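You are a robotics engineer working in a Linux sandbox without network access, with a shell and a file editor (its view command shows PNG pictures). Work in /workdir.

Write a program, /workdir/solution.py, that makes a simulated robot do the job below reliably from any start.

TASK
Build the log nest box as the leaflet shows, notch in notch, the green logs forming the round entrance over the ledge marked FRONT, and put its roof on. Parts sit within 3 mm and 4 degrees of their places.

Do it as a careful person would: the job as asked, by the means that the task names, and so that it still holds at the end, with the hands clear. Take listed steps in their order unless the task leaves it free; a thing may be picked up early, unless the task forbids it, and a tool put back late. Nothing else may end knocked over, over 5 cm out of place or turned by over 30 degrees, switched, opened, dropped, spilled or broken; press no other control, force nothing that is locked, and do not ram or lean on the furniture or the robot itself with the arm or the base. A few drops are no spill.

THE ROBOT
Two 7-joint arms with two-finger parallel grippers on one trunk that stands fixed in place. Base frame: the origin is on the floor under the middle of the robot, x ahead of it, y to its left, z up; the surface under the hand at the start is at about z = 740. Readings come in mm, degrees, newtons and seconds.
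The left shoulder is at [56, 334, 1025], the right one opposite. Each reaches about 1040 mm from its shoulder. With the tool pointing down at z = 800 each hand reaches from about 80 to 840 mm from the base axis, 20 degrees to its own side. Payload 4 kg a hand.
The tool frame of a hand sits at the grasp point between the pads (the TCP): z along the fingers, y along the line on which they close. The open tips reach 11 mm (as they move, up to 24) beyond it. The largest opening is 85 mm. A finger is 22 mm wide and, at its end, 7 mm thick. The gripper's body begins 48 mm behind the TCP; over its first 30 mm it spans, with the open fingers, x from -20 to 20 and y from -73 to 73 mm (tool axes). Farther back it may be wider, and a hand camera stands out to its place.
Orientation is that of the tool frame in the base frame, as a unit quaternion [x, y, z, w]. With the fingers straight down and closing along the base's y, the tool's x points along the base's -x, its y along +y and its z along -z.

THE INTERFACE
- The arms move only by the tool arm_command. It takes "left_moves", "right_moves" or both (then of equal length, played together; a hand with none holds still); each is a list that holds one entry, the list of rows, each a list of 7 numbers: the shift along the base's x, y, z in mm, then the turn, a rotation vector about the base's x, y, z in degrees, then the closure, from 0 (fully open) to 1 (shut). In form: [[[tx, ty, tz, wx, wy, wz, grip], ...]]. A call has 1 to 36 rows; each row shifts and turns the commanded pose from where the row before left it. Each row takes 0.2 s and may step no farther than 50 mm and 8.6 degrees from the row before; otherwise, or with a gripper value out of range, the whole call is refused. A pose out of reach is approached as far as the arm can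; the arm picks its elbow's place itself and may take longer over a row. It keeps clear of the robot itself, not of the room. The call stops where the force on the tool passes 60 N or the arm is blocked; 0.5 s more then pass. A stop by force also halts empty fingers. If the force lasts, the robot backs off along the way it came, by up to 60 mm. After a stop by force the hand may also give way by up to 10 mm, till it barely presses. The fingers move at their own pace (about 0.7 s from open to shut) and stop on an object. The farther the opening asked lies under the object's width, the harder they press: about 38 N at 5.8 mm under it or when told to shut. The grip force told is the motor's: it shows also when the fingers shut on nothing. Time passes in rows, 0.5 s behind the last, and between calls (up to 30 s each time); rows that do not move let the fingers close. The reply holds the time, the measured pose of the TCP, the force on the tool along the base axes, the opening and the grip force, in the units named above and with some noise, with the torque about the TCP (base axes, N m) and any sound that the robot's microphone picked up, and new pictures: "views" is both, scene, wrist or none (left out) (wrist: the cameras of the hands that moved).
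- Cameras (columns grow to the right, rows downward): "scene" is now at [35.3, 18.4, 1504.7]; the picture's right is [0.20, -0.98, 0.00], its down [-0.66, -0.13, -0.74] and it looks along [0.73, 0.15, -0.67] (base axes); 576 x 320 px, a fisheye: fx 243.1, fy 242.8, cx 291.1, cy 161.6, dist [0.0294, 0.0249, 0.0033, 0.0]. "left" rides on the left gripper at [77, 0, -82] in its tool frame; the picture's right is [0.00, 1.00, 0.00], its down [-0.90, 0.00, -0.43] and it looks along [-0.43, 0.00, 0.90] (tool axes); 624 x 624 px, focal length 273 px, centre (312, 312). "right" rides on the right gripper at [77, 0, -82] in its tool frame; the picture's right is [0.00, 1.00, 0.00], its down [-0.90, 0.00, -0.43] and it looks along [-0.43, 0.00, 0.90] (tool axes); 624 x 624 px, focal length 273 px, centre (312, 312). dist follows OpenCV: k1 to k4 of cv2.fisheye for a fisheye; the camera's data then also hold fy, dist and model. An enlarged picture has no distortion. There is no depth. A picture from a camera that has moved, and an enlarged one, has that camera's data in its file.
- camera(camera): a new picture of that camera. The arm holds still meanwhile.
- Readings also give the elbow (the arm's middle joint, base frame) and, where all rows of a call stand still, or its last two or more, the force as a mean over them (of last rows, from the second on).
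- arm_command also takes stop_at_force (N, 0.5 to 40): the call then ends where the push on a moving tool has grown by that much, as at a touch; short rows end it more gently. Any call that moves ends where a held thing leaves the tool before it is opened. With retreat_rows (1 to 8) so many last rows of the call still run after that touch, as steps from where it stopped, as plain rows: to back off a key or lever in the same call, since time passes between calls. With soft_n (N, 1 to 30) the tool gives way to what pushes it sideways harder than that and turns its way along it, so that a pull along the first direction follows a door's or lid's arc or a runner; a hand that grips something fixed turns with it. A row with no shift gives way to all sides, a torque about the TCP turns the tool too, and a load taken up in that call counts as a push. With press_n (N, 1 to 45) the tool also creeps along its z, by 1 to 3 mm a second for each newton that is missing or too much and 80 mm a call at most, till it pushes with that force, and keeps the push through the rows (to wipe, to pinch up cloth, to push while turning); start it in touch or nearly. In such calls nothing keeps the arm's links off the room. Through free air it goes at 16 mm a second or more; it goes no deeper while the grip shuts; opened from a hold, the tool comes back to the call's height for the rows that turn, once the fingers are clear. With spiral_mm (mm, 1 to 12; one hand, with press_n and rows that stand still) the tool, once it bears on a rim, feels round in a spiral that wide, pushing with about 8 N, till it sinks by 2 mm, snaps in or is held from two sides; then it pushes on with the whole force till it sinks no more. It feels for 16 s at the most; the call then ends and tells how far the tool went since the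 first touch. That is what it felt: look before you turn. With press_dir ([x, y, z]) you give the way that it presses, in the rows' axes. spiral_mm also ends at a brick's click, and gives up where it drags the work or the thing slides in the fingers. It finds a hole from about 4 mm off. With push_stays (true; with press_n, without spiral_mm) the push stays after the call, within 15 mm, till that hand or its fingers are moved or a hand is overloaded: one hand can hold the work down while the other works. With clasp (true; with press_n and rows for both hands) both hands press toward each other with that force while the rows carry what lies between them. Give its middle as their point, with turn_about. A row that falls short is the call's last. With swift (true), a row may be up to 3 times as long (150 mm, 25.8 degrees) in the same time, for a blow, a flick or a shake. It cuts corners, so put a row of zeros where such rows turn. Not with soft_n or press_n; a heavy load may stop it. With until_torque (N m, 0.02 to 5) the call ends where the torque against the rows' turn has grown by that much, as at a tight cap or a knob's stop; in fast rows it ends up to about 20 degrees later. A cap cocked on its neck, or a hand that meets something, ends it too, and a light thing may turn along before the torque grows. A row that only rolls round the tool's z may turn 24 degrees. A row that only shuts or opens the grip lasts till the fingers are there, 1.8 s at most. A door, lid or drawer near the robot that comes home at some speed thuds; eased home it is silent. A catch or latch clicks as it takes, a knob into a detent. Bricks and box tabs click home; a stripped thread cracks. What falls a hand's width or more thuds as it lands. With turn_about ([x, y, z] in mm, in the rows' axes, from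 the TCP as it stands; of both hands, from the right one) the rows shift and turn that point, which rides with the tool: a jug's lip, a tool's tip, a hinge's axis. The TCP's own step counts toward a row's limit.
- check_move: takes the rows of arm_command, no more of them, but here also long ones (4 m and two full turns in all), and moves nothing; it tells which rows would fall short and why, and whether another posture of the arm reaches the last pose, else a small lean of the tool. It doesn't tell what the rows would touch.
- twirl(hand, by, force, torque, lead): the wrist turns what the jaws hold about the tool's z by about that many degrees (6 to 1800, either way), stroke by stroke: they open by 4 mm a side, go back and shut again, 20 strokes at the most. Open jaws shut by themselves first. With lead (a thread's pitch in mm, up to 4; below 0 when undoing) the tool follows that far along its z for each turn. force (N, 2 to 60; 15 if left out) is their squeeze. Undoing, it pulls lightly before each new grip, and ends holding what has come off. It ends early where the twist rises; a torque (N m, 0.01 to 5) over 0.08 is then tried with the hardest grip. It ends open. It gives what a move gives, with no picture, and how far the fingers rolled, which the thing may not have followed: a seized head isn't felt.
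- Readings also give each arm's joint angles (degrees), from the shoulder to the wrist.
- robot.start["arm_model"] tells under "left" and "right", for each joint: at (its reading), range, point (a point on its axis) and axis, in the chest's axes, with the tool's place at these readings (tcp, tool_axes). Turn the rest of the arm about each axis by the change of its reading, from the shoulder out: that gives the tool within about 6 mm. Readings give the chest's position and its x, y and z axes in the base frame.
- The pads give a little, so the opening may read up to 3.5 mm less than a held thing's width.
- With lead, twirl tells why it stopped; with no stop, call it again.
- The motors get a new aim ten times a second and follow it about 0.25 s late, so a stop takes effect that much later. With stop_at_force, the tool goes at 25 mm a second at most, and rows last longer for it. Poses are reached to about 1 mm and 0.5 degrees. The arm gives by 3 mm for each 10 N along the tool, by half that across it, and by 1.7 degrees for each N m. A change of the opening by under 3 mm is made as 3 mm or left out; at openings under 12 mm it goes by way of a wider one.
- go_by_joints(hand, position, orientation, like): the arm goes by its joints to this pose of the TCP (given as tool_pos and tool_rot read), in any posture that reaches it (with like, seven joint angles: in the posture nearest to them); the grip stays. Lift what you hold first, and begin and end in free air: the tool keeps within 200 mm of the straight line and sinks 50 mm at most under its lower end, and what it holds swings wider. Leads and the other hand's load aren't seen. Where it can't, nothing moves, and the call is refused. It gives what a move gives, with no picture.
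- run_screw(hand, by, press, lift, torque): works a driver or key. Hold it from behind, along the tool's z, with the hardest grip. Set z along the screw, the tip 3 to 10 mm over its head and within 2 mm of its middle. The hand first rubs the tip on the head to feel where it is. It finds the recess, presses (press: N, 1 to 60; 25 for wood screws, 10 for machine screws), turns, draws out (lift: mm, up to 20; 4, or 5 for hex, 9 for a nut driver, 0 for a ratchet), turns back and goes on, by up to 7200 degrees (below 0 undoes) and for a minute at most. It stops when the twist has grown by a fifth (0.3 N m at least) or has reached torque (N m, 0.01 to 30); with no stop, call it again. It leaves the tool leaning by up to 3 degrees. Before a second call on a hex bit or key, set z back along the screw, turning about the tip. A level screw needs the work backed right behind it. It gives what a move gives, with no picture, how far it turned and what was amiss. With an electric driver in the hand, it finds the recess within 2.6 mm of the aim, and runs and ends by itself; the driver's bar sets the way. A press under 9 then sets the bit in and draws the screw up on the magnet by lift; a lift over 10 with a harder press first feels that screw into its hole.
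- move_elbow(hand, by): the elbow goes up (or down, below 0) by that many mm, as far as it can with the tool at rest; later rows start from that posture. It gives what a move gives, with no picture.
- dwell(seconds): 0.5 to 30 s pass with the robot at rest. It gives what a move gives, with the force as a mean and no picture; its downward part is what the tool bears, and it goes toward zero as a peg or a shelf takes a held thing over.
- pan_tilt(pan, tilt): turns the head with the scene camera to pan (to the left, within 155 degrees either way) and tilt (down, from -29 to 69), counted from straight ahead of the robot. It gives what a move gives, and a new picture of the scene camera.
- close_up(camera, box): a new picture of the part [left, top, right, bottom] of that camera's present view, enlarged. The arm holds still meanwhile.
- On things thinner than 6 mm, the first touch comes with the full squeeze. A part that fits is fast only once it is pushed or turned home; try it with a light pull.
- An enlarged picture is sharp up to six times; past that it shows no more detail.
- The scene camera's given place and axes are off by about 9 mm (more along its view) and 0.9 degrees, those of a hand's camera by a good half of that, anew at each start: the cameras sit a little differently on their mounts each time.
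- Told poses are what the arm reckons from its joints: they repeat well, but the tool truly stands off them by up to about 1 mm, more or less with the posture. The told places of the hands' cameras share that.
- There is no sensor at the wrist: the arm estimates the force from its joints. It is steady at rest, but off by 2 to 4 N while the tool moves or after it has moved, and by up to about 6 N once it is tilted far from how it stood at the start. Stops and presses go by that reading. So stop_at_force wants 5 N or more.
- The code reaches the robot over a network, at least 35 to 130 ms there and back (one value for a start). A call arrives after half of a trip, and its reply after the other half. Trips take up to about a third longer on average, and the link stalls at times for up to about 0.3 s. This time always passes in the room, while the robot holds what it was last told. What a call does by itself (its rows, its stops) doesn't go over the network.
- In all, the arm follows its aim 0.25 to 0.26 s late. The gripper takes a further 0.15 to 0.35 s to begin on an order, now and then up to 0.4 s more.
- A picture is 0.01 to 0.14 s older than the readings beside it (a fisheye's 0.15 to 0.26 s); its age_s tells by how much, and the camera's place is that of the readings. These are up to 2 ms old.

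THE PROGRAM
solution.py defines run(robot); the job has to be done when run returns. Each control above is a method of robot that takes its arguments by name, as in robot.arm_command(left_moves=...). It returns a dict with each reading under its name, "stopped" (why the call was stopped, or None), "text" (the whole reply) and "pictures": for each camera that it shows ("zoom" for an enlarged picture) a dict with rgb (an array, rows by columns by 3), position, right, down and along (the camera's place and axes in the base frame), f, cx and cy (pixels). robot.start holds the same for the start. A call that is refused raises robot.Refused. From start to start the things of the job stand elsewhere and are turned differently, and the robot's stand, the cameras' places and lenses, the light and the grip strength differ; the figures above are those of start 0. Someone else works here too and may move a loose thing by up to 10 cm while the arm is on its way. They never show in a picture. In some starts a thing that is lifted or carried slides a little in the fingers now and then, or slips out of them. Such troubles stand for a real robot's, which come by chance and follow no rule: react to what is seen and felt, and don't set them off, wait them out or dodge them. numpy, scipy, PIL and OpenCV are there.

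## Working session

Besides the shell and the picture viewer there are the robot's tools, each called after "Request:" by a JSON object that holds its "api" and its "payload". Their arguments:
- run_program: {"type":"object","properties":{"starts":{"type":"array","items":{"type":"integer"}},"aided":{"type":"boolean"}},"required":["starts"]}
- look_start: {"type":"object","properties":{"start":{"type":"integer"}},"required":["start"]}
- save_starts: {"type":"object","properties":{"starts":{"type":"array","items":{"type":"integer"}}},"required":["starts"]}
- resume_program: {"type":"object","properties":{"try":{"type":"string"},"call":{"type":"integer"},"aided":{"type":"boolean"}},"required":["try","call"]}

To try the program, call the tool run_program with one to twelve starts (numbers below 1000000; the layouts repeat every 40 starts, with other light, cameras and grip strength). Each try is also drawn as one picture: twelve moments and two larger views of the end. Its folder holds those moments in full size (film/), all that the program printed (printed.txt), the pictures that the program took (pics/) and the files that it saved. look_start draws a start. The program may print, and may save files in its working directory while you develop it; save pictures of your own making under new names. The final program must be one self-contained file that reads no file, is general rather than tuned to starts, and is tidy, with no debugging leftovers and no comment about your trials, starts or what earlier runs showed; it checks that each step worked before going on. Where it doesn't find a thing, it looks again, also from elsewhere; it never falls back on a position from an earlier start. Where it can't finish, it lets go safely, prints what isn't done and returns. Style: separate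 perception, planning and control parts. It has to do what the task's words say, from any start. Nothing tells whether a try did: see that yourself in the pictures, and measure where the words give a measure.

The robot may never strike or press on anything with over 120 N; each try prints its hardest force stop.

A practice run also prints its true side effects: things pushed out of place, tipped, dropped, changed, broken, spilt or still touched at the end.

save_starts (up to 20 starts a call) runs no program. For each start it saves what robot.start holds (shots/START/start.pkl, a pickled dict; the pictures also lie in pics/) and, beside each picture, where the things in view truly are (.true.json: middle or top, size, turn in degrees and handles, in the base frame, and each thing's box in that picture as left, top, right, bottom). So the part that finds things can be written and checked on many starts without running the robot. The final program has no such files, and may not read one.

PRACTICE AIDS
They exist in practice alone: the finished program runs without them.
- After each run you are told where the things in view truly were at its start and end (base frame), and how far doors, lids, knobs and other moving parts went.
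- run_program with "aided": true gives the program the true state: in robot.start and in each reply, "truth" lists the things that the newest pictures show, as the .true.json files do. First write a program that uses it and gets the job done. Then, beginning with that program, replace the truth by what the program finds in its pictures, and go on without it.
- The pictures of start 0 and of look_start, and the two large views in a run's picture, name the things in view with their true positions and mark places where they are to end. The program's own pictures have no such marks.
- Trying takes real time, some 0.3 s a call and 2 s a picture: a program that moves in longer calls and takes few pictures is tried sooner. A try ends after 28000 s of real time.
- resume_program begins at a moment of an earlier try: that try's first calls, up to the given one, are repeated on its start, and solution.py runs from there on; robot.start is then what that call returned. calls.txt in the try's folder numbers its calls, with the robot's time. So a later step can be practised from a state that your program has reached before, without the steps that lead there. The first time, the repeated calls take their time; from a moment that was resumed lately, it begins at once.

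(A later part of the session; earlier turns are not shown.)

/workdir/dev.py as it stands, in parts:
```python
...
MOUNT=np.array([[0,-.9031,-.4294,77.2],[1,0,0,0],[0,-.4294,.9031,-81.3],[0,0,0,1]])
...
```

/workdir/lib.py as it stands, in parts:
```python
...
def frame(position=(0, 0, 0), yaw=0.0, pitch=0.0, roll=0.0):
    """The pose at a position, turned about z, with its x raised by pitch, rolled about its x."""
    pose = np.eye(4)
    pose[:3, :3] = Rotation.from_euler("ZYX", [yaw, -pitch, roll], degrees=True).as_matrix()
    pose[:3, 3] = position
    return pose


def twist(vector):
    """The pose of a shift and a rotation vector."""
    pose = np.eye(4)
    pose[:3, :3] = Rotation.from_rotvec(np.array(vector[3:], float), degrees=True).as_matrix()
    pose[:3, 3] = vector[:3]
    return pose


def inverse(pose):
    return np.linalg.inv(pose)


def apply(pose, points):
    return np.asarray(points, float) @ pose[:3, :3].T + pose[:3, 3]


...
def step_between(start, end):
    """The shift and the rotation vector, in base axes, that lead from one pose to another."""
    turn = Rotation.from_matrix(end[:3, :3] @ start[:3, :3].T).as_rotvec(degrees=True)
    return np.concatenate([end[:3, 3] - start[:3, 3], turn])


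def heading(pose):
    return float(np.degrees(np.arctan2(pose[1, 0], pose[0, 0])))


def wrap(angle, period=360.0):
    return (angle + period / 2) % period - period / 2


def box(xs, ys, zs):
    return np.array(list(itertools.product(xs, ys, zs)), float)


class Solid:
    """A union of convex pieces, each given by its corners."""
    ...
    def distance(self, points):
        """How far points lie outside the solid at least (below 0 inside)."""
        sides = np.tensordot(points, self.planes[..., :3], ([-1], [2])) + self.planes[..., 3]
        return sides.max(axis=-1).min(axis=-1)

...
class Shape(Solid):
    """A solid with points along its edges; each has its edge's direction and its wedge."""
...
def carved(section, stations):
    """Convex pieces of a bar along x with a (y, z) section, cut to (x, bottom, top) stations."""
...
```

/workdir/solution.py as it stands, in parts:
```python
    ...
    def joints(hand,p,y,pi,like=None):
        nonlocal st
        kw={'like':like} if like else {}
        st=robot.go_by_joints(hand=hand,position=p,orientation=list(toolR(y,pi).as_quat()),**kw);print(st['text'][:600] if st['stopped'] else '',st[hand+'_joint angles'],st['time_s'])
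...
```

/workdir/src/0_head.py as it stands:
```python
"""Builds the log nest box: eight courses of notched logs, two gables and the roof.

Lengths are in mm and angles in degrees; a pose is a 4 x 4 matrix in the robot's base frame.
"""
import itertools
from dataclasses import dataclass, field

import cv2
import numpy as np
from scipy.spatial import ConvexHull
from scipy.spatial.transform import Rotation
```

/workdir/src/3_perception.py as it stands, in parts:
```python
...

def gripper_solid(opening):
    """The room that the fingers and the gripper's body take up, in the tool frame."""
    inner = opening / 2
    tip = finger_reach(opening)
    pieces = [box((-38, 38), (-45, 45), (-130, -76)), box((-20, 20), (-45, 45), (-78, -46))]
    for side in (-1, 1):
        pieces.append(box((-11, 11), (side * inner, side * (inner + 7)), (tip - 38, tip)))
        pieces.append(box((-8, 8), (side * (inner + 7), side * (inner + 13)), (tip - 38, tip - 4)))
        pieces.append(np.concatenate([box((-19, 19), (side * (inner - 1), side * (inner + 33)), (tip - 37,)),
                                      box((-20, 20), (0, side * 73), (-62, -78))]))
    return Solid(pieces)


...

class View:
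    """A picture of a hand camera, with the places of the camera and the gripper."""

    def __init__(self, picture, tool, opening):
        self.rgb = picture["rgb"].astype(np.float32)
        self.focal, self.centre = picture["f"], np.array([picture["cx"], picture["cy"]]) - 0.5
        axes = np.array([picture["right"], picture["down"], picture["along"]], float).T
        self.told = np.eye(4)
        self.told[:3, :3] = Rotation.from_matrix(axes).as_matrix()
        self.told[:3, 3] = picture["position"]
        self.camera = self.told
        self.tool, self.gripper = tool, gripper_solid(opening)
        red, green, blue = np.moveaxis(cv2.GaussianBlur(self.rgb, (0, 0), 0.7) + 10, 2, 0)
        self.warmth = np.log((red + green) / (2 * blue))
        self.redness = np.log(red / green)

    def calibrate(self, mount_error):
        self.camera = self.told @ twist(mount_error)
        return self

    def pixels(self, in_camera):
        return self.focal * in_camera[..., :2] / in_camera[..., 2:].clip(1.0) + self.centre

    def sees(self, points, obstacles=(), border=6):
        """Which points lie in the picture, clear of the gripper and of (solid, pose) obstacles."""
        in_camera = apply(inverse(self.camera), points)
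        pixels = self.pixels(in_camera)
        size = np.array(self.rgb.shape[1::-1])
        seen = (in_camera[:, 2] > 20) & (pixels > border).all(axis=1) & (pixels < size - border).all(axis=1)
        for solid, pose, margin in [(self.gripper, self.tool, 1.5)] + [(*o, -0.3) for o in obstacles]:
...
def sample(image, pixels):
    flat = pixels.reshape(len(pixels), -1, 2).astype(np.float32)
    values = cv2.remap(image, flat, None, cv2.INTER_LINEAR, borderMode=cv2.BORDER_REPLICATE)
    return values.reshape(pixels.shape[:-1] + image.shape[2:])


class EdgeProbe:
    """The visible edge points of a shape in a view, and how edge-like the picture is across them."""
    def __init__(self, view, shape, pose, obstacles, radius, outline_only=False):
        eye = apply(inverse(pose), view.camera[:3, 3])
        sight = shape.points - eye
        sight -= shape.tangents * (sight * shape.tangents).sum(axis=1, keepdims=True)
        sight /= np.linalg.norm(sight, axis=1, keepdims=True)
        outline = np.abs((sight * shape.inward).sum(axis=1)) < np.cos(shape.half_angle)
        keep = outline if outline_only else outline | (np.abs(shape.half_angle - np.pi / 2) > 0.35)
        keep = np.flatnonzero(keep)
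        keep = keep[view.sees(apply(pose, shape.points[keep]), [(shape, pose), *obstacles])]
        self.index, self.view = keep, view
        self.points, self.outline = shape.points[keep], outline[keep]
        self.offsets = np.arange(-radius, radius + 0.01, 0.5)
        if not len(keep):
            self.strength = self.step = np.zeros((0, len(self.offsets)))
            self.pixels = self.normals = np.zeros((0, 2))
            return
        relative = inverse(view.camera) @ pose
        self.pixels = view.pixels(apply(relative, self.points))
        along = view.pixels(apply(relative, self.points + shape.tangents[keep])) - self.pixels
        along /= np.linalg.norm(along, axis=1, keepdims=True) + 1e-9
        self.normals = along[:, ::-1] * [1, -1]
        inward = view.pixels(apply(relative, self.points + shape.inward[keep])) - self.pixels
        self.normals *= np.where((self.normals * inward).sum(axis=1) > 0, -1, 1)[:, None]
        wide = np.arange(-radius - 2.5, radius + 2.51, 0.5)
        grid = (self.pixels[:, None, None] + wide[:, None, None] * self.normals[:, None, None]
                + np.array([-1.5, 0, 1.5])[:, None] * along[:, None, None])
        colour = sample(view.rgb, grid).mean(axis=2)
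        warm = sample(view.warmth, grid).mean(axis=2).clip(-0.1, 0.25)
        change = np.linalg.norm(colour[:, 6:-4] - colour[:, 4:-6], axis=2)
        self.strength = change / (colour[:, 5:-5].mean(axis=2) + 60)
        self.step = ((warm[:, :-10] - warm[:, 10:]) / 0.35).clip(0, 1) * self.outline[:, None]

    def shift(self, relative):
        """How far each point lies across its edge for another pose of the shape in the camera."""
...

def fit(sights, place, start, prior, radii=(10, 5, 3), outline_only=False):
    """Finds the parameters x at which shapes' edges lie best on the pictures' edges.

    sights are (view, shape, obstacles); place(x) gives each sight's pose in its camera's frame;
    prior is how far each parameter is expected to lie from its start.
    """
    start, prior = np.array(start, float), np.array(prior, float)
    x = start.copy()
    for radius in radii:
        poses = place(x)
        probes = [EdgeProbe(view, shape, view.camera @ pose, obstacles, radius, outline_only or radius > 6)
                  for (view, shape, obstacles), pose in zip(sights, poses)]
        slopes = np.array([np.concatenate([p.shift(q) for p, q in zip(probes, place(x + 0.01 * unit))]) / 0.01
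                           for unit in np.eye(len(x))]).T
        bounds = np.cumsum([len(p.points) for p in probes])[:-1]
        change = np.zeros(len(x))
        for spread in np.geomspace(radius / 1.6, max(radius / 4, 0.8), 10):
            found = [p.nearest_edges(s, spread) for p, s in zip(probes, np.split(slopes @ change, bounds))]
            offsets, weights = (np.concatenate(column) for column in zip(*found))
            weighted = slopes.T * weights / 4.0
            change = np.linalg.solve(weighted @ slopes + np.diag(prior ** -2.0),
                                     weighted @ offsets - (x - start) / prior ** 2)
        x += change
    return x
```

View /workdir/pics/a.png

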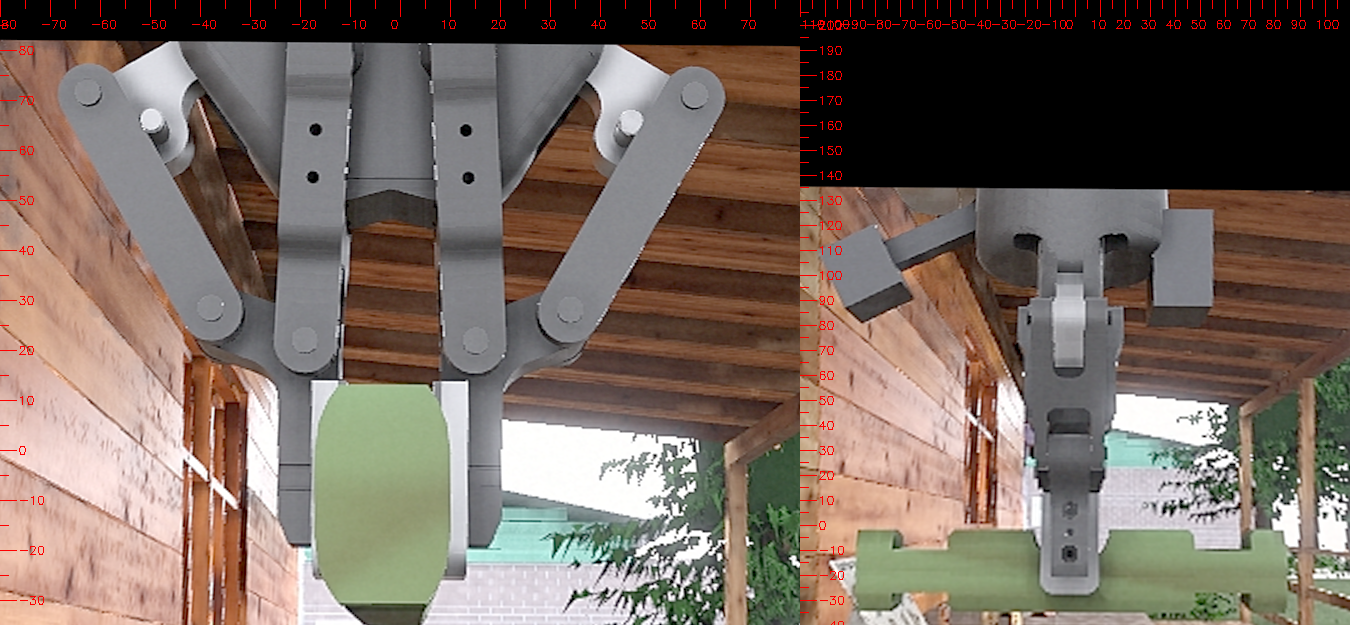

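```bash
cd /workdir
cat > src/2_kit.py <<'E'
# ======================================================================================
# The kit, the leaflet's plan and the gripper
# ======================================================================================

TABLE_Z = 740.0
NOTCH = 58.0            # from a log's middle to the middle of a notch
COURSE = 17.0           # the rise from one course to the next
SILL_Z = 16.5           # the axis of the base's two sills above the table
SLOPE = 0.625           # of the gables and the roof
GABLE_TOP = 55.0
LOG_SECTION = [(6.5, -16), (9.2, -10), (10, -3), (10, 3), (9.2, 10), (6.5, 16)]
NOTCH_PROFILE = [(NOTCH - 12.6, 0), (NOTCH - 10.6, 2.5), (NOTCH - 10.6, 7.5), (NOTCH + 10.6, 7.5),
                 (NOTCH + 10.6, 2.5), (NOTCH + 12.6, 0), (82.5, 0)]


def log_pieces(hollow=()):
    """A log about its middle; hollow is the (x, z) outline of a cut in the middle of its top."""
    return carved(LOG_SECTION, [(x, -16, z) for x, z in hollow]
                  + [(x, depth - 16, 16 - depth) for x, depth in NOTCH_PROFILE])


def gable_pieces():
    return carved([(10, -16), (10, 60)],
                  [(x, depth - 16, GABLE_TOP - SLOPE * x) for x, depth in [(0, 0)] + NOTCH_PROFILE])


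def roof_pieces():
    """The roof about the point under its middle that is level with its eaves."""
    slabs = [[(x, side * y, SLOPE * (100 - y) + z) for x in (-95, 95) for y in (0, 100) for z in (0, 10)]
             for side in (-1, 1)]
    return slabs + [box((-97.3, 97.3), (-10.7, 10.7), (65.6, 88))]


def base_pieces():
    """The base about the foot of the box's axis; its x runs from the FRONT ledge to the back."""
    sill = carved(LOG_SECTION, [(x, -2.5, 16 - depth) for x, depth in NOTCH_PROFILE])
    cleats = [box((-21.5, 21.5), (side * 85, side * 101), (0, 12)) for side in (-1, 1)]
    cleats += [box(xs, (-21.5, 21.5), (0, 12)) for xs in ((-128, -112), (85, 101))]
    body = [box((-111.7, 84.6), (-84.6, 84.6), (0, 15.5))]
    return body + [np.add(piece, (0, y, SILL_Z)) for piece in sill for y in (-NOTCH, NOTCH)], cleats


@dataclass(frozen=True, eq=False)
class Kind:
    name: str
    shape: Shape
    bulk: Solid             # a simple solid round the shape, to keep clear of
    green: bool = False
    grip_z: float = 0.0     # the height on the part at which the fingers hold it
    drop_in: float = 15.0   # how far it sinks into what carries it


def make_kind(name, pieces, bulk=None, **details):
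    return Kind(name, Shape(pieces), Solid(bulk or [np.concatenate(pieces)]), **details)


def make_base():
    pieces, cleats = base_pieces()
    sills = [np.concatenate(pieces[1 + k::2]) for k in (0, 1)]
    return make_kind("base", pieces, [pieces[0], *sills, *cleats])


WALL = make_kind("wall log", log_pieces(), grip_z=2.0)
ENTRANCE = make_kind("entrance log", log_pieces([(0, 2), (7.5, 4), (13, 9.5), (15, 16)]), green=True, grip_z=1.0)
GABLE = make_kind("gable", gable_pieces(), grip_z=30.0)
ROOF = make_kind("roof", roof_pieces(), [np.concatenate(roof_pieces()[:2]), roof_pieces()[2]],
                 green=True, grip_z=81.0, drop_in=25.0)
BASE = make_base()


@dataclass(eq=False)
class Part:
    kind: Kind
    pose: np.ndarray


@dataclass(frozen=True, eq=False)
class Slot:
    """A part's place in the base's frame, and the leaflet's step that fills it."""
    name: str
    kind: Kind
    pose: np.ndarray
    step: int


def leaflet():
    slots = []
    for course in range(1, 10):
        z = SILL_Z + COURSE * course
        if course % 2:
            places = {"back": frame((NOTCH, 0, z), 90), "front": frame((-NOTCH, 0, z), 90)}
        else:
            places = {"left": frame((0, NOTCH, z)), "right": frame((0, -NOTCH, z))}
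        for side, pose in places.items():
            kind = GABLE if course == 9 else ENTRANCE if side == "front" and course in (5, 7) else WALL
            if kind is ENTRANCE and course == 7:
                pose = pose @ frame(roll=180)
            slots.append(Slot(f"step {course + 1}, {side} {kind.name}", kind, pose, course + 1))
    roof_z = SILL_Z + 9 * COURSE + GABLE_TOP - SLOPE * 100
    return slots + [Slot("step 11, roof", ROOF, frame((0, 0, roof_z)), 11)]


def finger_reach(opening):
    """How far the fingertips stand beyond the TCP."""
    return float(np.interp(opening, [0, 20, 40, 60, 85], [24.3, 24.0, 22.3, 18.8, 11.0]))


def gripper_pieces(opening):
    """The fingers, their links and the gripper's body, in the tool frame."""
    inner, tip = opening / 2, finger_reach(opening)
    pieces = [box((-38, 38), (-45, 45), (-200, -92)), box((-18, 18), (-45, 45), (-92, -46))]
    for side in (-1, 1):
        pieces.append(box((-11, 11), (side * inner, side * (inner + 6.7)), (tip - 38, tip)))
        pieces.append(box((-8, 8), (side * (inner + 6.7), side * (inner + 13.3)), (tip - 38, tip - 5)))
        pieces.append(np.concatenate([box((-15, 15), (side * inner, side * (inner + 16)), (tip - 38,)),
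                                      box((-15, 15), (side * (inner + 32),), (tip - 45,)),
                                      box((-20, 20), (side * 8, side * 73), (-64, -80))]))
    return pieces


HAND_FITTINGS = [box((62, 102), (-24, 24), (-120, -80)), box((-58, -35), (-24, 24), (-127, -83))]


E
python3 - <<'E'
s=open('/workdir/src/3_perception.py').read()
a=s.index('def gripper_solid');b=s.index('class View')
s=s[:a]+s[b:]
s=s.replace("gripper_solid(opening)","Solid(gripper_pieces(opening))")
s=s.replace('''        self.warmth = np.log((red + green) / (2 * blue))
        self.redness = np.log(red / green)
''','''        self.warmth = np.log((red + green) / (2 * blue))
        self.redness = np.log(red / green)

    def table_tint(self):
        """The warmth and redness of the table top, which is the bluest thing in sight."""
        rows = slice(len(self.rgb) // 2)
        warmth, redness = self.warmth[rows], self.redness[rows]
        table = warmth < np.percentile(warmth, 25)
        return np.array([np.median(warmth[table]), np.median(redness[table])])

    def balance(self, tint):
        """Takes out the colour cast, so that the table's tint reads 0."""
        self.warmth -= tint[0]
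        self.redness -= tint[1]
        return self
''')
s=s.replace("clip(-0.1, 0.25)","clip(0.12, 0.47)")
s=s.replace('''        self.index, self.view = keep, view
        self.points, self.outline = shape.points[keep], outline[keep]
''','''        self.view = view
        self.points, self.outline = shape.points[keep], outline[keep]
        self.lengthwise = np.abs(shape.tangents[keep, 0]) > 0.7
''')
s=s.replace('''            self.strength = self.step = np.zeros((0, len(self.offsets)))
''','''            self.strength = self.step = self.inside = np.zeros((0, len(self.offsets)))
''')
s=s.replace('''        self.step = ((warm[:, :-10] - warm[:, 10:]) / 0.35).clip(0, 1) * self.outline[:, None]
''','''        self.step = ((warm[:, :-10] - warm[:, 10:]) / 0.35).clip(0, 1) * self.outline[:, None]
        self.inside = (warm[:, :-10] - 0.12) / 0.35
''')
s=s.replace('''

def fit(''','''
    def hits(self):
        """For each point, from 0 to 1, how well it lies on an edge with wood or green behind it."""
        near = np.abs(self.offsets) <= 1
        peak = self.strength[:, near].max(axis=1)
        sharp = peak / (self.strength[:, ~near].max(axis=1) + 1e-6)
        return (peak / 0.06).clip(0, 1) * ((sharp - 0.7) / 0.3).clip(0, 1) * self.inside[:, near].max(axis=1)


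def fit(''')
s+='''def shapes_of(parts):
    return [(part.kind.shape, part.pose) for part in parts]


def locate(views, kind, pose, others, prior, radii=(10, 5, 3)):
    """The pose near the given one that fits the views; prior is its doubt in shift and turn."""
    def moved(x):
        return frame(pose[:3, 3]) @ twist(x) @ frame(-pose[:3, 3]) @ pose

    sights = [(view, kind.shape, shapes_of(others)) for view in views]
    x = fit(sights, lambda x: [inverse(view.camera) @ moved(x) for view in views], np.zeros(6), prior, radii)
    return moved(x)


def support(views, kind, pose, others):
    """The share of a part's edges that the views bear out (along or across it, whichever is less).

    It is None where too little of the part is in sight to tell.
    """
    probes = [EdgeProbe(view, kind.shape, pose, shapes_of(others), 3) for view in views]
    hits = np.concatenate([probe.hits() for probe in probes])
    lengthwise = np.concatenate([probe.lengthwise for probe in probes])
    if min(lengthwise.sum(), (~lengthwise).sum()) < 12:
        return None
    return min(hits[lengthwise].mean(), hits[~lengthwise].mean())


ON_TABLE = (6, 6, 0.01, 0.01, 0.01, 4)


def resting(kind, x, y, yaw, roll=0.0):
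    """The pose of a part that rests on the table."""
    foot = apply(frame(roll=roll), np.concatenate(kind.shape.pieces))[:, 2].min()
    return frame((x, y, TABLE_Z - foot), yaw, 0, roll)


class TableMap:
    """What stands on the table, from above: a cell is free if any view sees the table through it."""

    CELL = 3.0
    XS, YS = np.arange(360, 1030, CELL), np.arange(-720, 720, CELL)

    def __init__(self, views):
        self.views = views
        self.clear = [self.clear_pixels(view) for view in views]
        self.levels = {}

    @staticmethod
    def clear_pixels(view):
        height, width = view.warmth.shape
        grid = np.stack(np.meshgrid(np.arange(4, width, 8), np.arange(4, height, 8)), axis=-1).reshape(-1, 2)
        rays = np.column_stack([(grid - view.centre) / view.focal, np.ones(len(grid))])
        clear = view.sees(apply(view.camera, 300 * rays), border=0).reshape(height // 8, width // 8)
        clear = cv2.erode(clear.astype(np.float32), np.ones((3, 3)), borderValue=0)
        return cv2.resize(clear, (width, height))

    def level(self, height):
        """How surely each cell is filled, and how green it is, at a height above the table."""
        if height not in self.levels:
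            cells = np.stack(np.meshgrid(self.XS, self.YS, [TABLE_Z + height], indexing="ij"), axis=-1)[:, :, 0]
            filled, green, seen = np.ones(cells.shape[:2]), np.zeros(cells.shape[:2]), np.zeros(cells.shape[:2])
            for view, clear in zip(self.views, self.clear):
                pixels = view.pixels(apply(inverse(view.camera), cells)).clip(-1, 2000)
                valid = sample(clear, pixels) > 0.99
                warm = ((sample(view.warmth, pixels) - 0.15) / 0.25).clip(0, 1)
                filled = np.where(valid, np.minimum(filled, warm), filled)
                green += valid * (sample(view.redness, pixels) < 0.17)
                seen += valid
            self.levels[height] = np.where(seen > 0, filled, 0.3), green / seen.clip(1)
        return self.levels[height]

    def template(self, points, yaw):
        """Weights that add up the cells under an outline and take off those in a band round it."""
        corners = apply(frame(yaw=yaw), points)[:, 1::-1] / self.CELL
        half = int(np.abs(corners).max()) + 5
        inside = np.zeros((2 * half + 1,) * 2, np.uint8)
        cv2.fillConvexPoly(inside, cv2.convexHull(np.int32((corners + half) * 16)), 1, shift=4)
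        band = cv2.dilate(inside, np.ones((5, 5))) - inside
        inside = cv2.erode(inside, np.ones((2, 2)))
        return inside / inside.sum(), band / band.sum()

    def candidates(self, kind, roll=0.0, most=30, turn=180):
        """Poses at which a resting part of this kind may be, the likeliest first."""
        points = apply(resting(kind, 0, 0, 0, roll), kind.shape.points) - (0, 0, TABLE_Z)
        heights = [12] + [int(0.7 * points[:, 2].max())] * int(points[:, 2].max() > 50)
        yaws = np.arange(-90, turn - 90, 4.0)
        scores = np.zeros((len(yaws), len(self.XS), len(self.YS)), np.float32)
        for height in heights:
            filled, green = self.level(height)
            own = filled * (green if kind.green else 1 - green)
            for score, yaw in zip(scores, yaws):
                inside, band = self.template(points[points[:, 2] >= height], yaw)
                score += (cv2.filter2D(own, -1, inside) - cv2.filter2D(filled, -1, band)) / len(heights)
        best, best_yaw = scores.max(axis=0), scores.argmax(axis=0)
        peaks = np.argwhere((best == cv2.dilate(best, np.ones((11, 11)))) & (best > 0.35))
        peaks = sorted(peaks, key=lambda cell: -best[tuple(cell)])[:most]
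        return [resting(kind, self.XS[i], self.YS[j], yaws[best_yaw[i, j]], roll) for i, j in peaks]


def overlap(a, b):
    inside = a.kind.bulk.distance(apply(inverse(a.pose) @ b.pose, b.kind.shape.points[::4])) < -2.5
    return inside.mean() > 0.03 or np.linalg.norm(a.pose[:3, 3] - b.pose[:3, 3]) < 12


def facing(views, pose, most=4):
    """The views that see a place best."""
    def slant(view):
        sight = pose[:3, 3] - view.camera[:3, 3]
        return np.linalg.norm(sight) ** 2 / -sight[2]

    return sorted((view for view in views if view.sees(pose[None, :3, 3])[0]), key=slant)[:most]


def find_parts(table, ways, known):
    """The parts in a table map, other than the known ones, that rest in these (kind, roll) ways."""
    rated = []
    for kind, roll in ways:
        for pose in table.candidates(kind, roll, turn=180 if roll % 180 == 0 or kind is WALL else 360):
            views = facing(table.views, pose, 3)
            if not views or any(overlap(other, Part(kind, pose)) for other in known):
                continue
            part = Part(kind, locate(views, kind, pose, known, ON_TABLE, (8, 5, 3)))
            rated.append((support(views, kind, part.pose, known) or 0.0, part))
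    found = []
    for rating, part in sorted(rated, key=lambda pair: -pair[0]):
        if rating > 0.3 and not any(overlap(other, part) for other in known + found):
            found.append(part)
    return found


def find_base(views):
    """The base's pose, its FRONT ledge told from its back by the sills; None if it isn't seen."""
    rated = []
    for pose in TableMap(views).candidates(BASE, most=2):
        middle = frame(((BASE.shape.low[0] + BASE.shape.high[0]) / 2, 0, 0))
        for start in (pose, pose @ middle @ frame(yaw=180) @ inverse(middle)):
            near = facing(views, start, 2)
            fits = [locate([view], BASE, start, [], (15, 15, 8, 1, 1, 4), (16, 10, 5, 3)) for view in near]
            ratings = [support([view], BASE, found, []) or 0.0 for view, found in zip(near, fits)]
            rated.extend(zip(ratings, fits))
    rating, pose = max(rated, key=lambda pair: pair[0], default=(0.0, None))
    return frame((*pose[:2, 3], TABLE_Z), heading(pose)) if rating > 0.4 else None


def calibrate(views, base):
    """A hand camera's mount error and the base's pose, from views of the base."""
    def base_pose(x):
        return frame(base[:3, 3] + x[6:9], heading(base) + x[9])

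    def place(x):
        return [inverse(view.told @ twist(x[:6])) @ base_pose(x) for view in views]

    corners = BASE.shape.points[::40]
    seen = [locate([view], BASE, base, [], (15, 15, 10, 1, 1, 2), (20, 14, 9, 5, 3)) for view in views]
    seen = [apply(inverse(view.camera) @ pose, corners) for view, pose in zip(views, seen)]
    prior = np.array([6, 6, 6, 0.7, 0.7, 0.7, 15, 15, 2, 3])

    def misfit(x):
        gaps = [(apply(pose, corners) - points).ravel() for pose, points in zip(place(x), seen)]
        return np.concatenate(gaps + [2 * x / prior])

    x = least_squares(misfit, np.zeros(10), loss="soft_l1").x
    x = fit([(view, BASE.shape, []) for view in views], place, x, prior, (5, 3, 3))
    return x[:6], base_pose(x)


'''
s=s.replace('''        probes = [EdgeProbe(view, shape, view.camera @ pose, obstacles, radius, outline_only or radius > 6)''','''        probes = [EdgeProbe(view, shape, view.camera @ pose, obstacles, radius, outline_only=radius > 6)''').replace("radii=(10, 5, 3), outline_only=False):","radii):")
open('/workdir/src/3_perception.py','w').write(s)
h=open('/workdir/src/0_head.py').read()
h=h.replace("from scipy.spatial import ConvexHull","from scipy.optimize import least_squares, linear_sum_assignment\nfrom scipy.spatial import ConvexHull").replace(", field","")
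open('/workdir/src/0_head.py','w').write(h)
E
cat > src/5_control.py <<'E'
# ======================================================================================
# Control
# ======================================================================================

class Stopped(Exception):
    """A move ended before its goal."""


class Dropped(Stopped):
    """The held part left the fingers."""


class Arm:
    """One arm: it keeps the commanded pose and turns goals into smooth rows."""

    def __init__(self, robot, hand):
        self.robot, self.hand = robot, hand
        self.reach = Reach(robot.start, hand)
        self.mount_error, self.tint = np.zeros(6), np.zeros(2)
        self.read(robot.start)
        self.commanded = self.pose
        self.closure = 1 - min(self.opening, 85.0) / 85

    def read(self, reply):
        self.pose = np.eye(4)
        self.pose[:3, :3] = Rotation.from_quat(reply[f"{self.hand}_tool_rot"]).as_matrix()
        self.pose[:3, 3] = reply[f"{self.hand}_tool_pos"]
        self.opening = reply[f"{self.hand}_gripper_width"]
        self.joints = reply[f"{self.hand}_joint angles"]
        self.force = np.array(reply[f"{self.hand}_ft_force"])

    def view_of(self, reply):
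        view = View(reply["pictures"][self.hand], self.pose, self.opening)
        return view.balance(self.tint).calibrate(self.mount_error)

    def look(self):
        return self.view_of(self.robot.camera(camera=self.hand))

    def rows_to(self, goals, speed):
        """Rows through the goals. The wrist goes in straight lines, so that it stays in reach."""
        def coordinates(pose, middle):
            yaw, pitch, roll = Rotation.from_matrix(pose[:3, :3]).as_euler("ZYX", degrees=True)
            return np.array([*self.reach.wrist(pose), middle + wrap(yaw - middle), -pitch, roll % 360])

        def pose_at(point):
            return frame(point[:3], *point[3:]) @ frame((0, 0, self.reach.hand))

        points = [coordinates(self.commanded, self.reach.roll_sign * self.joints[6])]
        for goal in goals:
            start, end = points[-1], coordinates(goal, self.reach.azimuth(goal))
            count = max(np.linalg.norm(pose_at(end)[:3, 3] - pose_at(start)[:3, 3]) / speed,
                        np.linalg.norm(end[:3] - start[:3]) / 40, np.abs(end[3:] - start[3:]).sum() / 7.5, 1)
            points.extend(np.linspace(start, end, int(np.ceil(count)) + 1)[1:])
        points = np.array(points[:1] * 2 + points + points[-1:] * 2)
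        poses = [pose_at(point) for point in (points[:-2] + 2 * points[1:-1] + points[2:]) / 4]
        rows = []
        for start, end in zip(poses, poses[1:]):
            step = step_between(start, end)
            count = int(max(np.linalg.norm(step[:3]) / 49, np.linalg.norm(step[3:]) / 8.4)) + 1
            rows.extend([[*map(float, step / count), self.closure]] * count)
        return rows

    def send(self, rows, look=False, **options):
        reply = self.robot.arm_command(**{f"{self.hand}_moves": [rows]}, views="wrist" if look else "none", **options)
        self.read(reply)
        if reply["stopped"]:
            self.commanded = self.pose
            raise (Dropped if "left the tool" in reply["stopped"] else Stopped)(reply["stopped"])
        return self.view_of(reply) if look else None

    def move(self, *goals, opening=None, speed=40.0, look=False, **options):
        """Goes through the goals at speed mm a row; with look, it gives the view from the last."""
        if opening is not None:
            self.closure = 1 - opening / 85
        rows = self.rows_to(goals, speed)
        for first in range(0, len(rows), 36):
            view = self.send(rows[first:first + 36], look and first + 36 >= len(rows), **options)
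        self.commanded = goals[-1]
        return view

    def feel_to(self, goal, force=9.0):
        """Goes slowly to the goal or to a touch; tells whether it touched."""
        try:
            self.move(goal, speed=4.0, stop_at_force=force)
        except Dropped:
            raise
        except Stopped:
            return True
        return False

    def grip(self, opening):
        self.closure = 1 - opening / 85
        self.send([[0.0] * 6 + [self.closure]])


E
cat > src/4_planning.py <<'E'
# ======================================================================================
# Planning
# ======================================================================================

def tool_at(position, yaw=0.0, pitch=0.0):
    """The tool pointing down, its camera toward yaw and its fingers swung that way by pitch."""
    return frame(position, yaw, pitch, 180)


def tool_for_camera(position, yaw, pitch):
    """The tool's pose that puts its camera at a position."""
    return tool_at(position, yaw, pitch) @ frame((-77, 0, 82))


class Reach:
    """How comfortably an arm gets its tool to a pose, with the elbow up."""

    def __init__(self, start, hand):
        model = start["arm_model"][hand]
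        shoulder, elbow, wrist = np.array(model["point"])[[1, 3, 5]]
        self.shoulder = np.array(model["point"][0]) * (1, 1, 0) + (0, 0, shoulder[2]) + start["chest position"]
        self.upper, self.fore = np.linalg.norm(elbow - shoulder), np.linalg.norm(wrist - elbow)
        self.hand = np.linalg.norm(model["tcp"] - wrist)
        self.side = np.sign(self.shoulder[1])
        self.roll_sign = -np.sign(np.dot(model["axis"][6], np.array(model["tool_axes"])[2]))

    def wrist(self, tool):
        return tool[:3, 3] - self.hand * tool[:3, 2]

    def azimuth(self, tool):
        out = self.wrist(tool) - self.shoulder
        return np.degrees(np.arctan2(out[1], out[0]))

    def strain(self, tool):
        """0 for an easy pose, more near full stretch or a straight wrist, infinite out of reach."""
        out = self.wrist(tool) - self.shoulder
        span, level = np.linalg.norm(out), np.hypot(*out[:2])
        spare = self.upper + self.fore - span
        if spare < 9 or span < 330 or abs(wrap(heading(tool) - self.azimuth(tool))) > 135:
            return np.inf
        corner = np.arccos((self.fore ** 2 + span ** 2 - self.upper ** 2) / (2 * self.fore * span))
        dip = np.arctan2(tool[2, 2], tool[:2, 2] @ out[:2] / level)
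        bend = np.degrees(np.arctan2(out[2], level) - corner - dip)
        if not 10 < bend < 112:
            return np.inf
        return (max(45 - spare, 0) / 14) ** 2 + (max(28 - bend, 0) / 8) ** 2


E
cat > devtail.py <<'E'


# ---- development recorder (not part of the final program)
_run = run
class _Rec:
    def __init__(s, r):
        s._r = r; s.start = r.start; s.Refused = r.Refused; s.log = [('start', {}, s._strip(r.start))]
    def _strip(s, r):
        d = {k: v for k, v in r.items() if k not in ('pictures', 'text')}
        d['pictures'] = {c: {k: v for k, v in p.items() if k != 'rgb'} for c, p in r.get('pictures', {}).items()}
        return d
    def __getattr__(s, name):
        f = getattr(s._r, name)
        def call(**kw):
            r = f(**kw); s.log.append((name, kw, s._strip(r))); return r
        return call
def run(robot):
    import pickle
    rec = _Rec(robot)
    try:
        _run(rec)
    finally:
        pickle.dump(rec.log, open('log.pkl', 'wb'))
E
cat > src/6_job.py <<'E'
def run(robot):
    arms = {hand: Arm(robot, hand) for hand in ("left", "right")}
    views = {}
    for hand, arm in arms.items():
        s = arm.reach.side
        arm.move(tool_at((450, s * 420, 1030)))
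    for hand, arm in arms.items():
        s = arm.reach.side
        views[hand] = [arm.move(tool_for_camera((x, s * y, 1100), 0, 15), look=True)
                       for x, y in ((580, 460), (750, 400), (750, 190), (580, 260), (580, 50))]
        tint = np.median([v.table_tint() for v in views[hand]], axis=0)
        print(tint, arm.joints)
        arm.tint = tint
        for v in views[hand]: v.balance(tint)
        base = find_base(views[hand])
        print(base[:3, 3], heading(base))
        close = []
        for yaw, pitch, back, height in ((-s * 100, 25, 0, 240), (-s * 50, 45, 110, 220), (0, 25, 40, 200), (s * 50, 10, 0, 240)):
            p = base[:3, 3] + (-15, 0, height) - back * np.array([np.cos(np.radians(yaw)), np.sin(np.radians(yaw)), 0])
            t = tool_for_camera(p, yaw, pitch)
            print(yaw, arm.reach.strain(t))
            if np.isfinite(arm.reach.strain(t)):
                close.append(arm.move(t, look=True)); print(arm.joints)
        arm.mount_error, b = calibrate(close, base)
        print(hand, arm.mount_error.round(2), b[:3, 3].round(2), heading(b))
        arm.move(tool_at((450, s * 420, 1030)))
E
cat > build.sh <<'E'
cd /workdir; cat src/[0-9]_*.py > lib.py; cp lib.py solution.py; [ "$1" = final ] || cat devtail.py >> solution.py; python3 -c "import lib"
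E
time sh build.sh; python3 -c "
import lib,pickle
d=pickle.load(open('shots/0/start.pkl','rb'))
for h in ('left','right'): print(vars(lib.Reach(d,h)))"
```

```text
{'shoulder': array([  60. ,  330. , 1024.7]), 'upper': np.float64(420.7535501929841), 'fore': np.float64(314.45042534555427), 'hand': np.float64(309.50029079146276), 'side': np.float64(1.0), 'roll_sign': np.float64(-1.0)}
{'shoulder': array([  60. , -330. , 1024.7]), 'upper': np.float64(420.7954015908444), 'fore': np.float64(314.50160571927137), 'hand': np.float64(309.50042003202515), 'side': np.float64(-1.0), 'roll_sign': np.float64(1.0)}
real	0m1.544s
user	0m2.176s
sys	0m0.373s
```

Request:
{"api": "run_program", "payload": {"starts": [0,5,7,15]}}

```text
start 0: the program ran to its end; ended at 61 s after 19 calls; force stops 0; side effects: none; picture: runs/006_start0/film.png
truly, at the start (base frame, mm): wall log middle [528.0, 248.0, 756.0], turned 4.0 degrees; wall log middle [531.0, 306.0, 756.0], turned -1.0 degrees; wall log middle [518.0, 360.0, 756.0], turned -10.0 degrees; wall log middle [516.0, 424.0, 756.0], turned 0.0 degrees; wall log middle [541.0, 468.0, 756.0], turned -3.0 degrees; wall log middle [515.0, 550.0, 756.0], turned 1.0 degrees; wall log middle [719.0, 229.0, 756.0], turned 11.0 degrees; wall log middle [716.0, 310.0, 756.0], turned 3.0 degrees; entrance log middle [556.0, -48.0, 756.0], turned -12.0 degrees; wall log middle [747.0, 368.0, 756.0], turned -2.0 degrees; wall log middle [711.0, 414.0, 756.0], turned 3.0 degrees; wall log middle [729.0, 465.0, 756.0], turned -2.0 degrees; entrance log middle [544.0, -110.0, 756.0], turned 0.0 degrees; wall log middle [777.0, 514.0, 756.0], turned 7.0 degrees; wall log middle [570.0, -156.0, 756.0], turned -7.0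 degrees; wall log middle [573.0, -206.0, 756.0], turned -2.0 degrees
truly, at the end (base frame, mm): wall log middle [528.0, 248.0, 756.0], turned 4.0 degrees; wall log middle [531.0, 306.0, 756.0], turned -1.0 degrees; wall log middle [518.0, 360.0, 756.0], turned -10.0 degrees; wall log middle [516.0, 424.0, 756.0], turned 0.0 degrees; wall log middle [541.0, 468.0, 756.0], turned -3.0 degrees; wall log middle [515.0, 550.0, 756.0], turned 1.0 degrees; wall log middle [719.0, 229.0, 756.0], turned 11.0 degrees; wall log middle [716.0, 310.0, 756.0], turned 3.0 degrees; entrance log middle [556.0, -48.0, 756.0], turned -12.0 degrees; wall log middle [747.0, 368.0, 756.0], turned -2.0 degrees; wall log middle [711.0, 414.0, 756.0], turned 3.0 degrees; wall log middle [729.0, 465.0, 756.0], turned -2.0 degrees; entrance log middle [544.0, -110.0, 756.0], turned 0.0 degrees; wall log middle [777.0, 514.0, 756.0], turned 7.0 degrees; wall log middle [570.0, -156.0, 756.0], turned -7.0 degrees; wall log middle [573.0, -206.0, 756.0], turned -2.0 degrees
[-0.23588872 -0.16612038] [13.8, 29.9, -35.5, 83.0, 30.5, 64.0, -55.8]
[663.00778989 102.15990575 740.        ] -0.23163771604443273
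-100.0 0.0
[-17.8, 68.5, -68.7, 60.8, 37.8, 72.7, 67.7]
-50.0 inf
0 2.2281903945526516
[29.1, 36.7, -2.1, 105.4, 41.3, 20.8, -67.2]
50.0 0.0
[30.4, 47.8, -2.5, 64.3, 13.0, 67.0, -86.9]
left [ 2.3  -0.74  2.78  0.28  0.11 -0.04] [665.05  99.79 741.03] -0.1404298585378826
[-0.2166183  -0.16106406] [36.9, 25.7, 1.7, 83.6, 9.0, 59.0, -39.1]
[664.5285474  104.57344569 740.        ] -0.058135077463894756
100.0 0.0
[13.5, 65.2, -36.0, 41.3, 9.3, 69.9, 69.7]
50.0 inf
0 0.0
[59.6, 51.1, 21.3, 75.7, 3.5, 38.2, -50.5]
-50.0 inf
right [ 2.68 -0.84 -7.67  0.07  0.17 -0.01] [666.05 100.81 739.66] -0.17116923093543185

start 5: the program ran to its end; ended at 54 s after 18 calls; force stops 0; side effects: none; picture: runs/006_start5/film.png
truly, at the start (base frame, mm): wall log middle [593.0, 119.0, 756.0], turned 0.0 degrees; wall log middle [585.0, 172.0, 756.0], turned 0.0 degrees; wall log middle [585.0, 209.0, 756.0], turned -1.0 degrees; wall log middle [560.0, 260.0, 756.0], turned 6.0 degrees; wall log middle [586.0, 309.0, 756.0], turned -3.0 degrees; wall log middle [595.0, 357.0, 756.0], turned 1.0 degrees; wall log middle [695.0, 69.0, 756.0], turned 5.0 degrees; wall log middle [787.0, 150.0, 756.0], turned 2.0 degrees; entrance log middle [602.0, -184.0, 756.0], turned -14.0 degrees; wall log middle [794.0, 207.0, 756.0], turned -2.0 degrees; wall log middle [840.0, 268.0, 756.0], turned -2.0 degrees; wall log middle [787.0, 322.0, 756.0], turned 3.0 degrees; entrance log middle [585.0, -257.0, 756.0], turned -1.0 degrees; wall log middle [815.0, 383.0, 756.0], turned -9.0 degrees; wall log middle [564.0, -301.0, 756.0], turned -5.0 degrees; wall log middle [576.0, -373.0, 756.0], turned 1.0 degrees
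truly, at the end (base frame, mm): wall log middle [593.0, 119.0, 756.0], turned 0.0 degrees; wall log middle [585.0, 172.0, 756.0], turned 0.0 degrees; wall log middle [585.0, 209.0, 756.0], turned -1.0 degrees; wall log middle [560.0, 260.0, 756.0], turned 6.0 degrees; wall log middle [586.0, 309.0, 756.0], turned -3.0 degrees; wall log middle [595.0, 357.0, 756.0], turned 1.0 degrees; wall log middle [695.0, 69.0, 756.0], turned 5.0 degrees; wall log middle [787.0, 150.0, 756.0], turned 2.0 degrees; entrance log middle [602.0, -184.0, 756.0], turned -14.0 degrees; wall log middle [794.0, 207.0, 756.0], turned -2.0 degrees; wall log middle [840.0, 268.0, 756.0], turned -2.0 degrees; wall log middle [787.0, 322.0, 756.0], turned 3.0 degrees; entrance log middle [585.0, -257.0, 756.0], turned -1.0 degrees; wall log middle [815.0, 383.0, 756.0], turned -9.0 degrees; wall log middle [564.0, -301.0, 756.0], turned -5.0 degrees; wall log middle [576.0, -373.0, 756.0], turned 1.0 degrees
[-0.14249226 -0.09243794] [41.1, 25.5, 8.3, 84.3, 5.5, 58.1, -36.5]
[731.23039091 -51.18131664 740.        ] 91.42537535696779
-100.0 inf
-50.0 inf
0 0.0
[46.7, 51.6, 12.9, 72.6, 9.5, 37.6, -46.7]
50.0 inf
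left [-1.37 -0.3  -3.55 -0.16  5.62 -0.07] [729.13 -66.37 739.75] 90.2279204430082
[-0.10853266 -0.07605496] [26.5, 26.6, -14.2, 83.3, 18.0, 60.3, -46.2]
[696.71956824 -61.09534298 740.        ] -90.61370766381081
100.0 0.0
[-6.2, 66.4, -50.9, 47.4, 21.6, 74.0, 76.4]
50.0 inf
0 0.49653179105258677
[40.0, 41.5, 11.6, 95.1, 14.0, 23.5, -44.7]
-50.0 0.0
[39.2, 56.2, 18.0, 47.5, -5.3, 76.1, -78.0]
right [ 8.19 -2.93  7.98  0.01 -4.18  0.63] [685.8  -46.69 729.83] -93.05526589498096

start 7: the program crashed; ended at 22 s after 7 calls; force stops 0; side effects: none; picture: runs/006_start7/film.png
truly, at the start (base frame, mm): wall log middle [574.0, 53.0, 756.0], turned -5.0 degrees; wall log middle [576.0, 122.0, 756.0], turned 0.0 degrees; wall log middle [582.0, 171.0, 756.0], turned -2.0 degrees; wall log middle [599.0, 225.0, 756.0], turned 0.0 degrees; wall log middle [585.0, 263.0, 756.0], turned -1.0 degrees; wall log middle [662.0, 366.0, 756.0], turned 5.0 degrees; wall log middle [790.0, 35.0, 756.0], turned 3.0 degrees; wall log middle [771.0, 100.0, 756.0], turned 5.0 degrees; entrance log middle [695.0, -225.0, 756.0], turned 5.0 degrees; wall log middle [779.0, 172.0, 756.0], turned 1.0 degrees; wall log middle [791.0, 221.0, 756.0], turned -1.0 degrees; wall log middle [780.0, 263.0, 756.0], turned 1.0 degrees; entrance log middle [595.0, -281.0, 756.0], turned -6.0 degrees; wall log middle [729.0, 317.0, 756.0], turned 4.0 degrees; wall log middle [596.0, -361.0, 756.0], turned 10.0 degrees; wall log middle [585.0, -411.0, 756.0], turned 0.0 degrees
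truly, at the end (base frame, mm): wall log middle [574.0, 53.0, 756.0], turned -5.0 degrees; wall log middle [576.0, 122.0, 756.0], turned 0.0 degrees; wall log middle [582.0, 171.0, 756.0], turned -2.0 degrees; wall log middle [599.0, 225.0, 756.0], turned 0.0 degrees; wall log middle [585.0, 263.0, 756.0], turned -1.0 degrees; wall log middle [662.0, 366.0, 756.0], turned 5.0 degrees; wall log middle [790.0, 35.0, 756.0], turned 3.0 degrees; wall log middle [771.0, 100.0, 756.0], turned 5.0 degrees; entrance log middle [695.0, -225.0, 756.0], turned 5.0 degrees; wall log middle [779.0, 172.0, 756.0], turned 1.0 degrees; wall log middle [791.0, 221.0, 756.0], turned -1.0 degrees; wall log middle [780.0, 263.0, 756.0], turned 1.0 degrees; entrance log middle [595.0, -281.0, 756.0], turned -6.0 degrees; wall log middle [729.0, 317.0, 756.0], turned 4.0 degrees; wall log middle [596.0, -361.0, 756.0], turned 10.0 degrees; wall log middle [585.0, -411.0, 756.0], turned 0.0 degrees
[-0.20308656 -0.14721689] [41.0, 25.4, 8.1, 84.2, 5.8, 58.4, -36.7]
Traceback (most recent call last):
  File "solution.py", line 764, in run
    _run(rec)
    ~~~~^^^^^
  File "solution.py", line 733, in run
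    print(base[:3, 3], heading(base))
          ~~~~^^^^^^^
TypeError: 'NoneType' object is not subscriptable

start 15: the program ran to its end; ended at 60 s after 19 calls; force stops 0; side effects: none; picture: runs/006_start15/film.png
truly, at the start (base frame, mm): wall log middle [536.0, 236.0, 756.0], turned -7.0 degrees; wall log middle [526.0, 301.0, 756.0], turned -8.0 degrees; wall log middle [534.0, 358.0, 756.0], turned 7.0 degrees; wall log middle [535.0, 411.0, 756.0], turned 0.0 degrees; wall log middle [542.0, 475.0, 756.0], turned 3.0 degrees; wall log middle [587.0, 566.0, 756.0], turned -4.0 degrees; wall log middle [726.0, 259.0, 756.0], turned 8.0 degrees; wall log middle [717.0, 310.0, 756.0], turned 179.0 degrees; entrance log middle [568.0, -44.0, 756.0], turned -16.0 degrees; wall log middle [741.0, 360.0, 756.0], turned -6.0 degrees; wall log middle [719.0, 420.0, 756.0], turned -2.0 degrees; wall log middle [730.0, 463.0, 756.0], turned 1.0 degrees; entrance log middle [535.0, -107.0, 756.0], turned -1.0 degrees; wall log middle [779.0, 527.0, 756.0], turned 9.0 degrees; wall log middle [575.0, -156.0, 756.0], turned 9.0 degrees; wall log middle [541.0, -212.0, 756.0], turned -5.0 degrees
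truly, at the end (base frame, mm): wall log middle [536.0, 236.0, 756.0], turned -7.0 degrees; wall log middle [526.0, 301.0, 756.0], turned -8.0 degrees; wall log middle [534.0, 358.0, 756.0], turned 7.0 degrees; wall log middle [535.0, 411.0, 756.0], turned 0.0 degrees; wall log middle [542.0, 475.0, 756.0], turned 3.0 degrees; wall log middle [587.0, 566.0, 756.0], turned -4.0 degrees; wall log middle [726.0, 259.0, 756.0], turned 8.0 degrees; wall log middle [717.0, 310.0, 756.0], turned 179.0 degrees; entrance log middle [568.0, -44.0, 756.0], turned -16.0 degrees; wall log middle [741.0, 360.0, 756.0], turned -6.0 degrees; wall log middle [719.0, 420.0, 756.0], turned -2.0 degrees; wall log middle [730.0, 463.0, 756.0], turned 1.0 degrees; entrance log middle [535.0, -107.0, 756.0], turned -1.0 degrees; wall log middle [779.0, 527.0, 756.0], turned 9.0 degrees; wall log middle [575.0, -156.0, 756.0], turned 9.0 degrees; wall log middle [541.0, -212.0, 756.0], turned -5.0 degrees
[-0.17873721 -0.11015859] [29.8, 25.9, -9.1, 83.8, 15.2, 59.3, -44.0]
[663.1391674   93.75136647 740.        ] -0.0892312009112605
-100.0 0.0
[-12.5, 61.2, -49.1, 60.7, 17.9, 67.3, 77.8]
-50.0 inf
0 1.9930329309793917
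[45.0, 37.9, 19.8, 105.3, 3.0, 16.7, -34.4]
50.0 0.0
[44.8, 50.0, 28.2, 63.6, -12.6, 68.0, -71.7]
left [-1.83 -0.94  4.71  0.18 -0.73 -0.15] [664.57 100.57 740.27] -0.14146637933259826
[-0.15017083 -0.10864026] [37.4, 25.5, 2.2, 83.8, 9.2, 58.8, -39.5]
[619.96156584 109.39818982 740.        ] -90.47108518240422
100.0 0.0
[11.1, 59.8, -37.8, 55.9, 9.6, 61.1, 66.3]
50.0 inf
0 0.0
[66.5, 49.0, 25.5, 82.1, 1.3, 35.8, -52.8]
-50.0 inf
right [ 2.22 31.9  -0.33  7.34 -2.03  0.06] [610.73 110.01 740.21] -88.97125372255184
```

```bash
cd /workdir; cat >> dev.py <<'E'
def load_log(d):
    """list of (call index, name, kwargs, reply with rgb)"""
    L=pickle.load(open(d+'/log.pkl','rb'));files=[]
    for j in sorted(glob.glob(d+'/pics/*.json')):
        if 'true' in j: continue
        files.append((j,json.load(open(j))))
    used=set()
    for name,kw,r in L:
        for c,p in r['pictures'].items():
            for j,m in files:
                if j not in used and j.endswith('_'+c+'.json') and np.allclose(m['position'],p['position'],atol=0.02):
                    used.add(j);p['file']=j[:-5]+'.png';break
    return L
def pic(p):
    q=dict(p);q['rgb']=np.array(Image.open(p['file']).convert('RGB'));return q
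def view_of(r,hand):
    import lib as S
    T=np.eye(4);T[:3,:3]=Rot.from_quat(r[hand+'_tool_rot']).as_matrix();T[:3,3]=r[hand+'_tool_pos']
    v=S.View(pic(r['pictures'][hand]),T,r[hand+'_gripper_width']);v.name=r['pictures'][hand]['file'].split('/')[-1];return v
def views_of(d,hand,first=0,n=999):
    L=load_log(d);return [view_of(r,hand) for nm,kw,r in [e for e in L[1:] if hand in e[2]['pictures']][first:first+n]]
np.set_printoptions(suppress=True,linewidth=200,precision=2)
E
cat > t1.py <<'E'
from dev import *
import lib as S
ims=[]
for st in (5,7,15):
    d=f'runs/006_start{st}';V=[]
    for h in ('left','right'):
        W=views_of(d,h,0,5)
        if not W: continue
        t=np.median([v.table_tint() for v in W],0);V+=[v.balance(t) for v in W]
    T=S.TableMap(V);f,g=T.level(12)
    ims.append((np.stack([f*(1-g),f,f*(1-g)],-1)*255).astype(np.uint8)[::-1,::-1])
    if st==7: X=[cv2.resize(V[k].rgb.astype(np.uint8),(480,480))[:ims[0].shape[0]+100] for k in (2,3,4)]
Image.fromarray(np.vstack([np.hstack(ims),np.hstack(X)])).save('pics/a.png')
L=load_log('runs/006_start0')
for nm,kw,r in L:
    for h,p in r['pictures'].items():
        if h=='scene': continue
        R=np.array([p['right'],p['down'],p['along']]).T@MOUNT[:3,:3].T
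        print(h,R.T@(p['position']-np.array(r[h+'_tool_pos'])),p['age_s'])
E
python3 t1.py
```

```text
right [ 76.17   0.56 -81.72] 0.022
left [ 77.23   0.06 -80.97] 0.053
left [ 76.7    0.03 -81.18] 0.032
left [ 76.28  -0.11 -81.14] 0.037
left [ 76.47   0.05 -80.85] 0.041
left [ 76.5   -0.02 -80.94] 0.036
left [ 76.44  -0.47 -80.81] 0.031
left [ 76.63   0.26 -80.85] 0.027
left [ 76.57   0.16 -80.71] 0.03
left [ 76.64  -0.27 -80.6 ] 0.024
right [ 77.56  -0.6  -81.21] 0.034
right [ 77.58  -0.77 -81.38] 0.049
right [ 77.63  -0.58 -81.39] 0.034
right [ 77.58  -0.92 -81.65] 0.039
right [ 77.63  -0.87 -81.08] 0.043
right [ 77.08   0.92 -81.29] 0.052
right [ 77.61  -0.47 -81.34] 0.036
```

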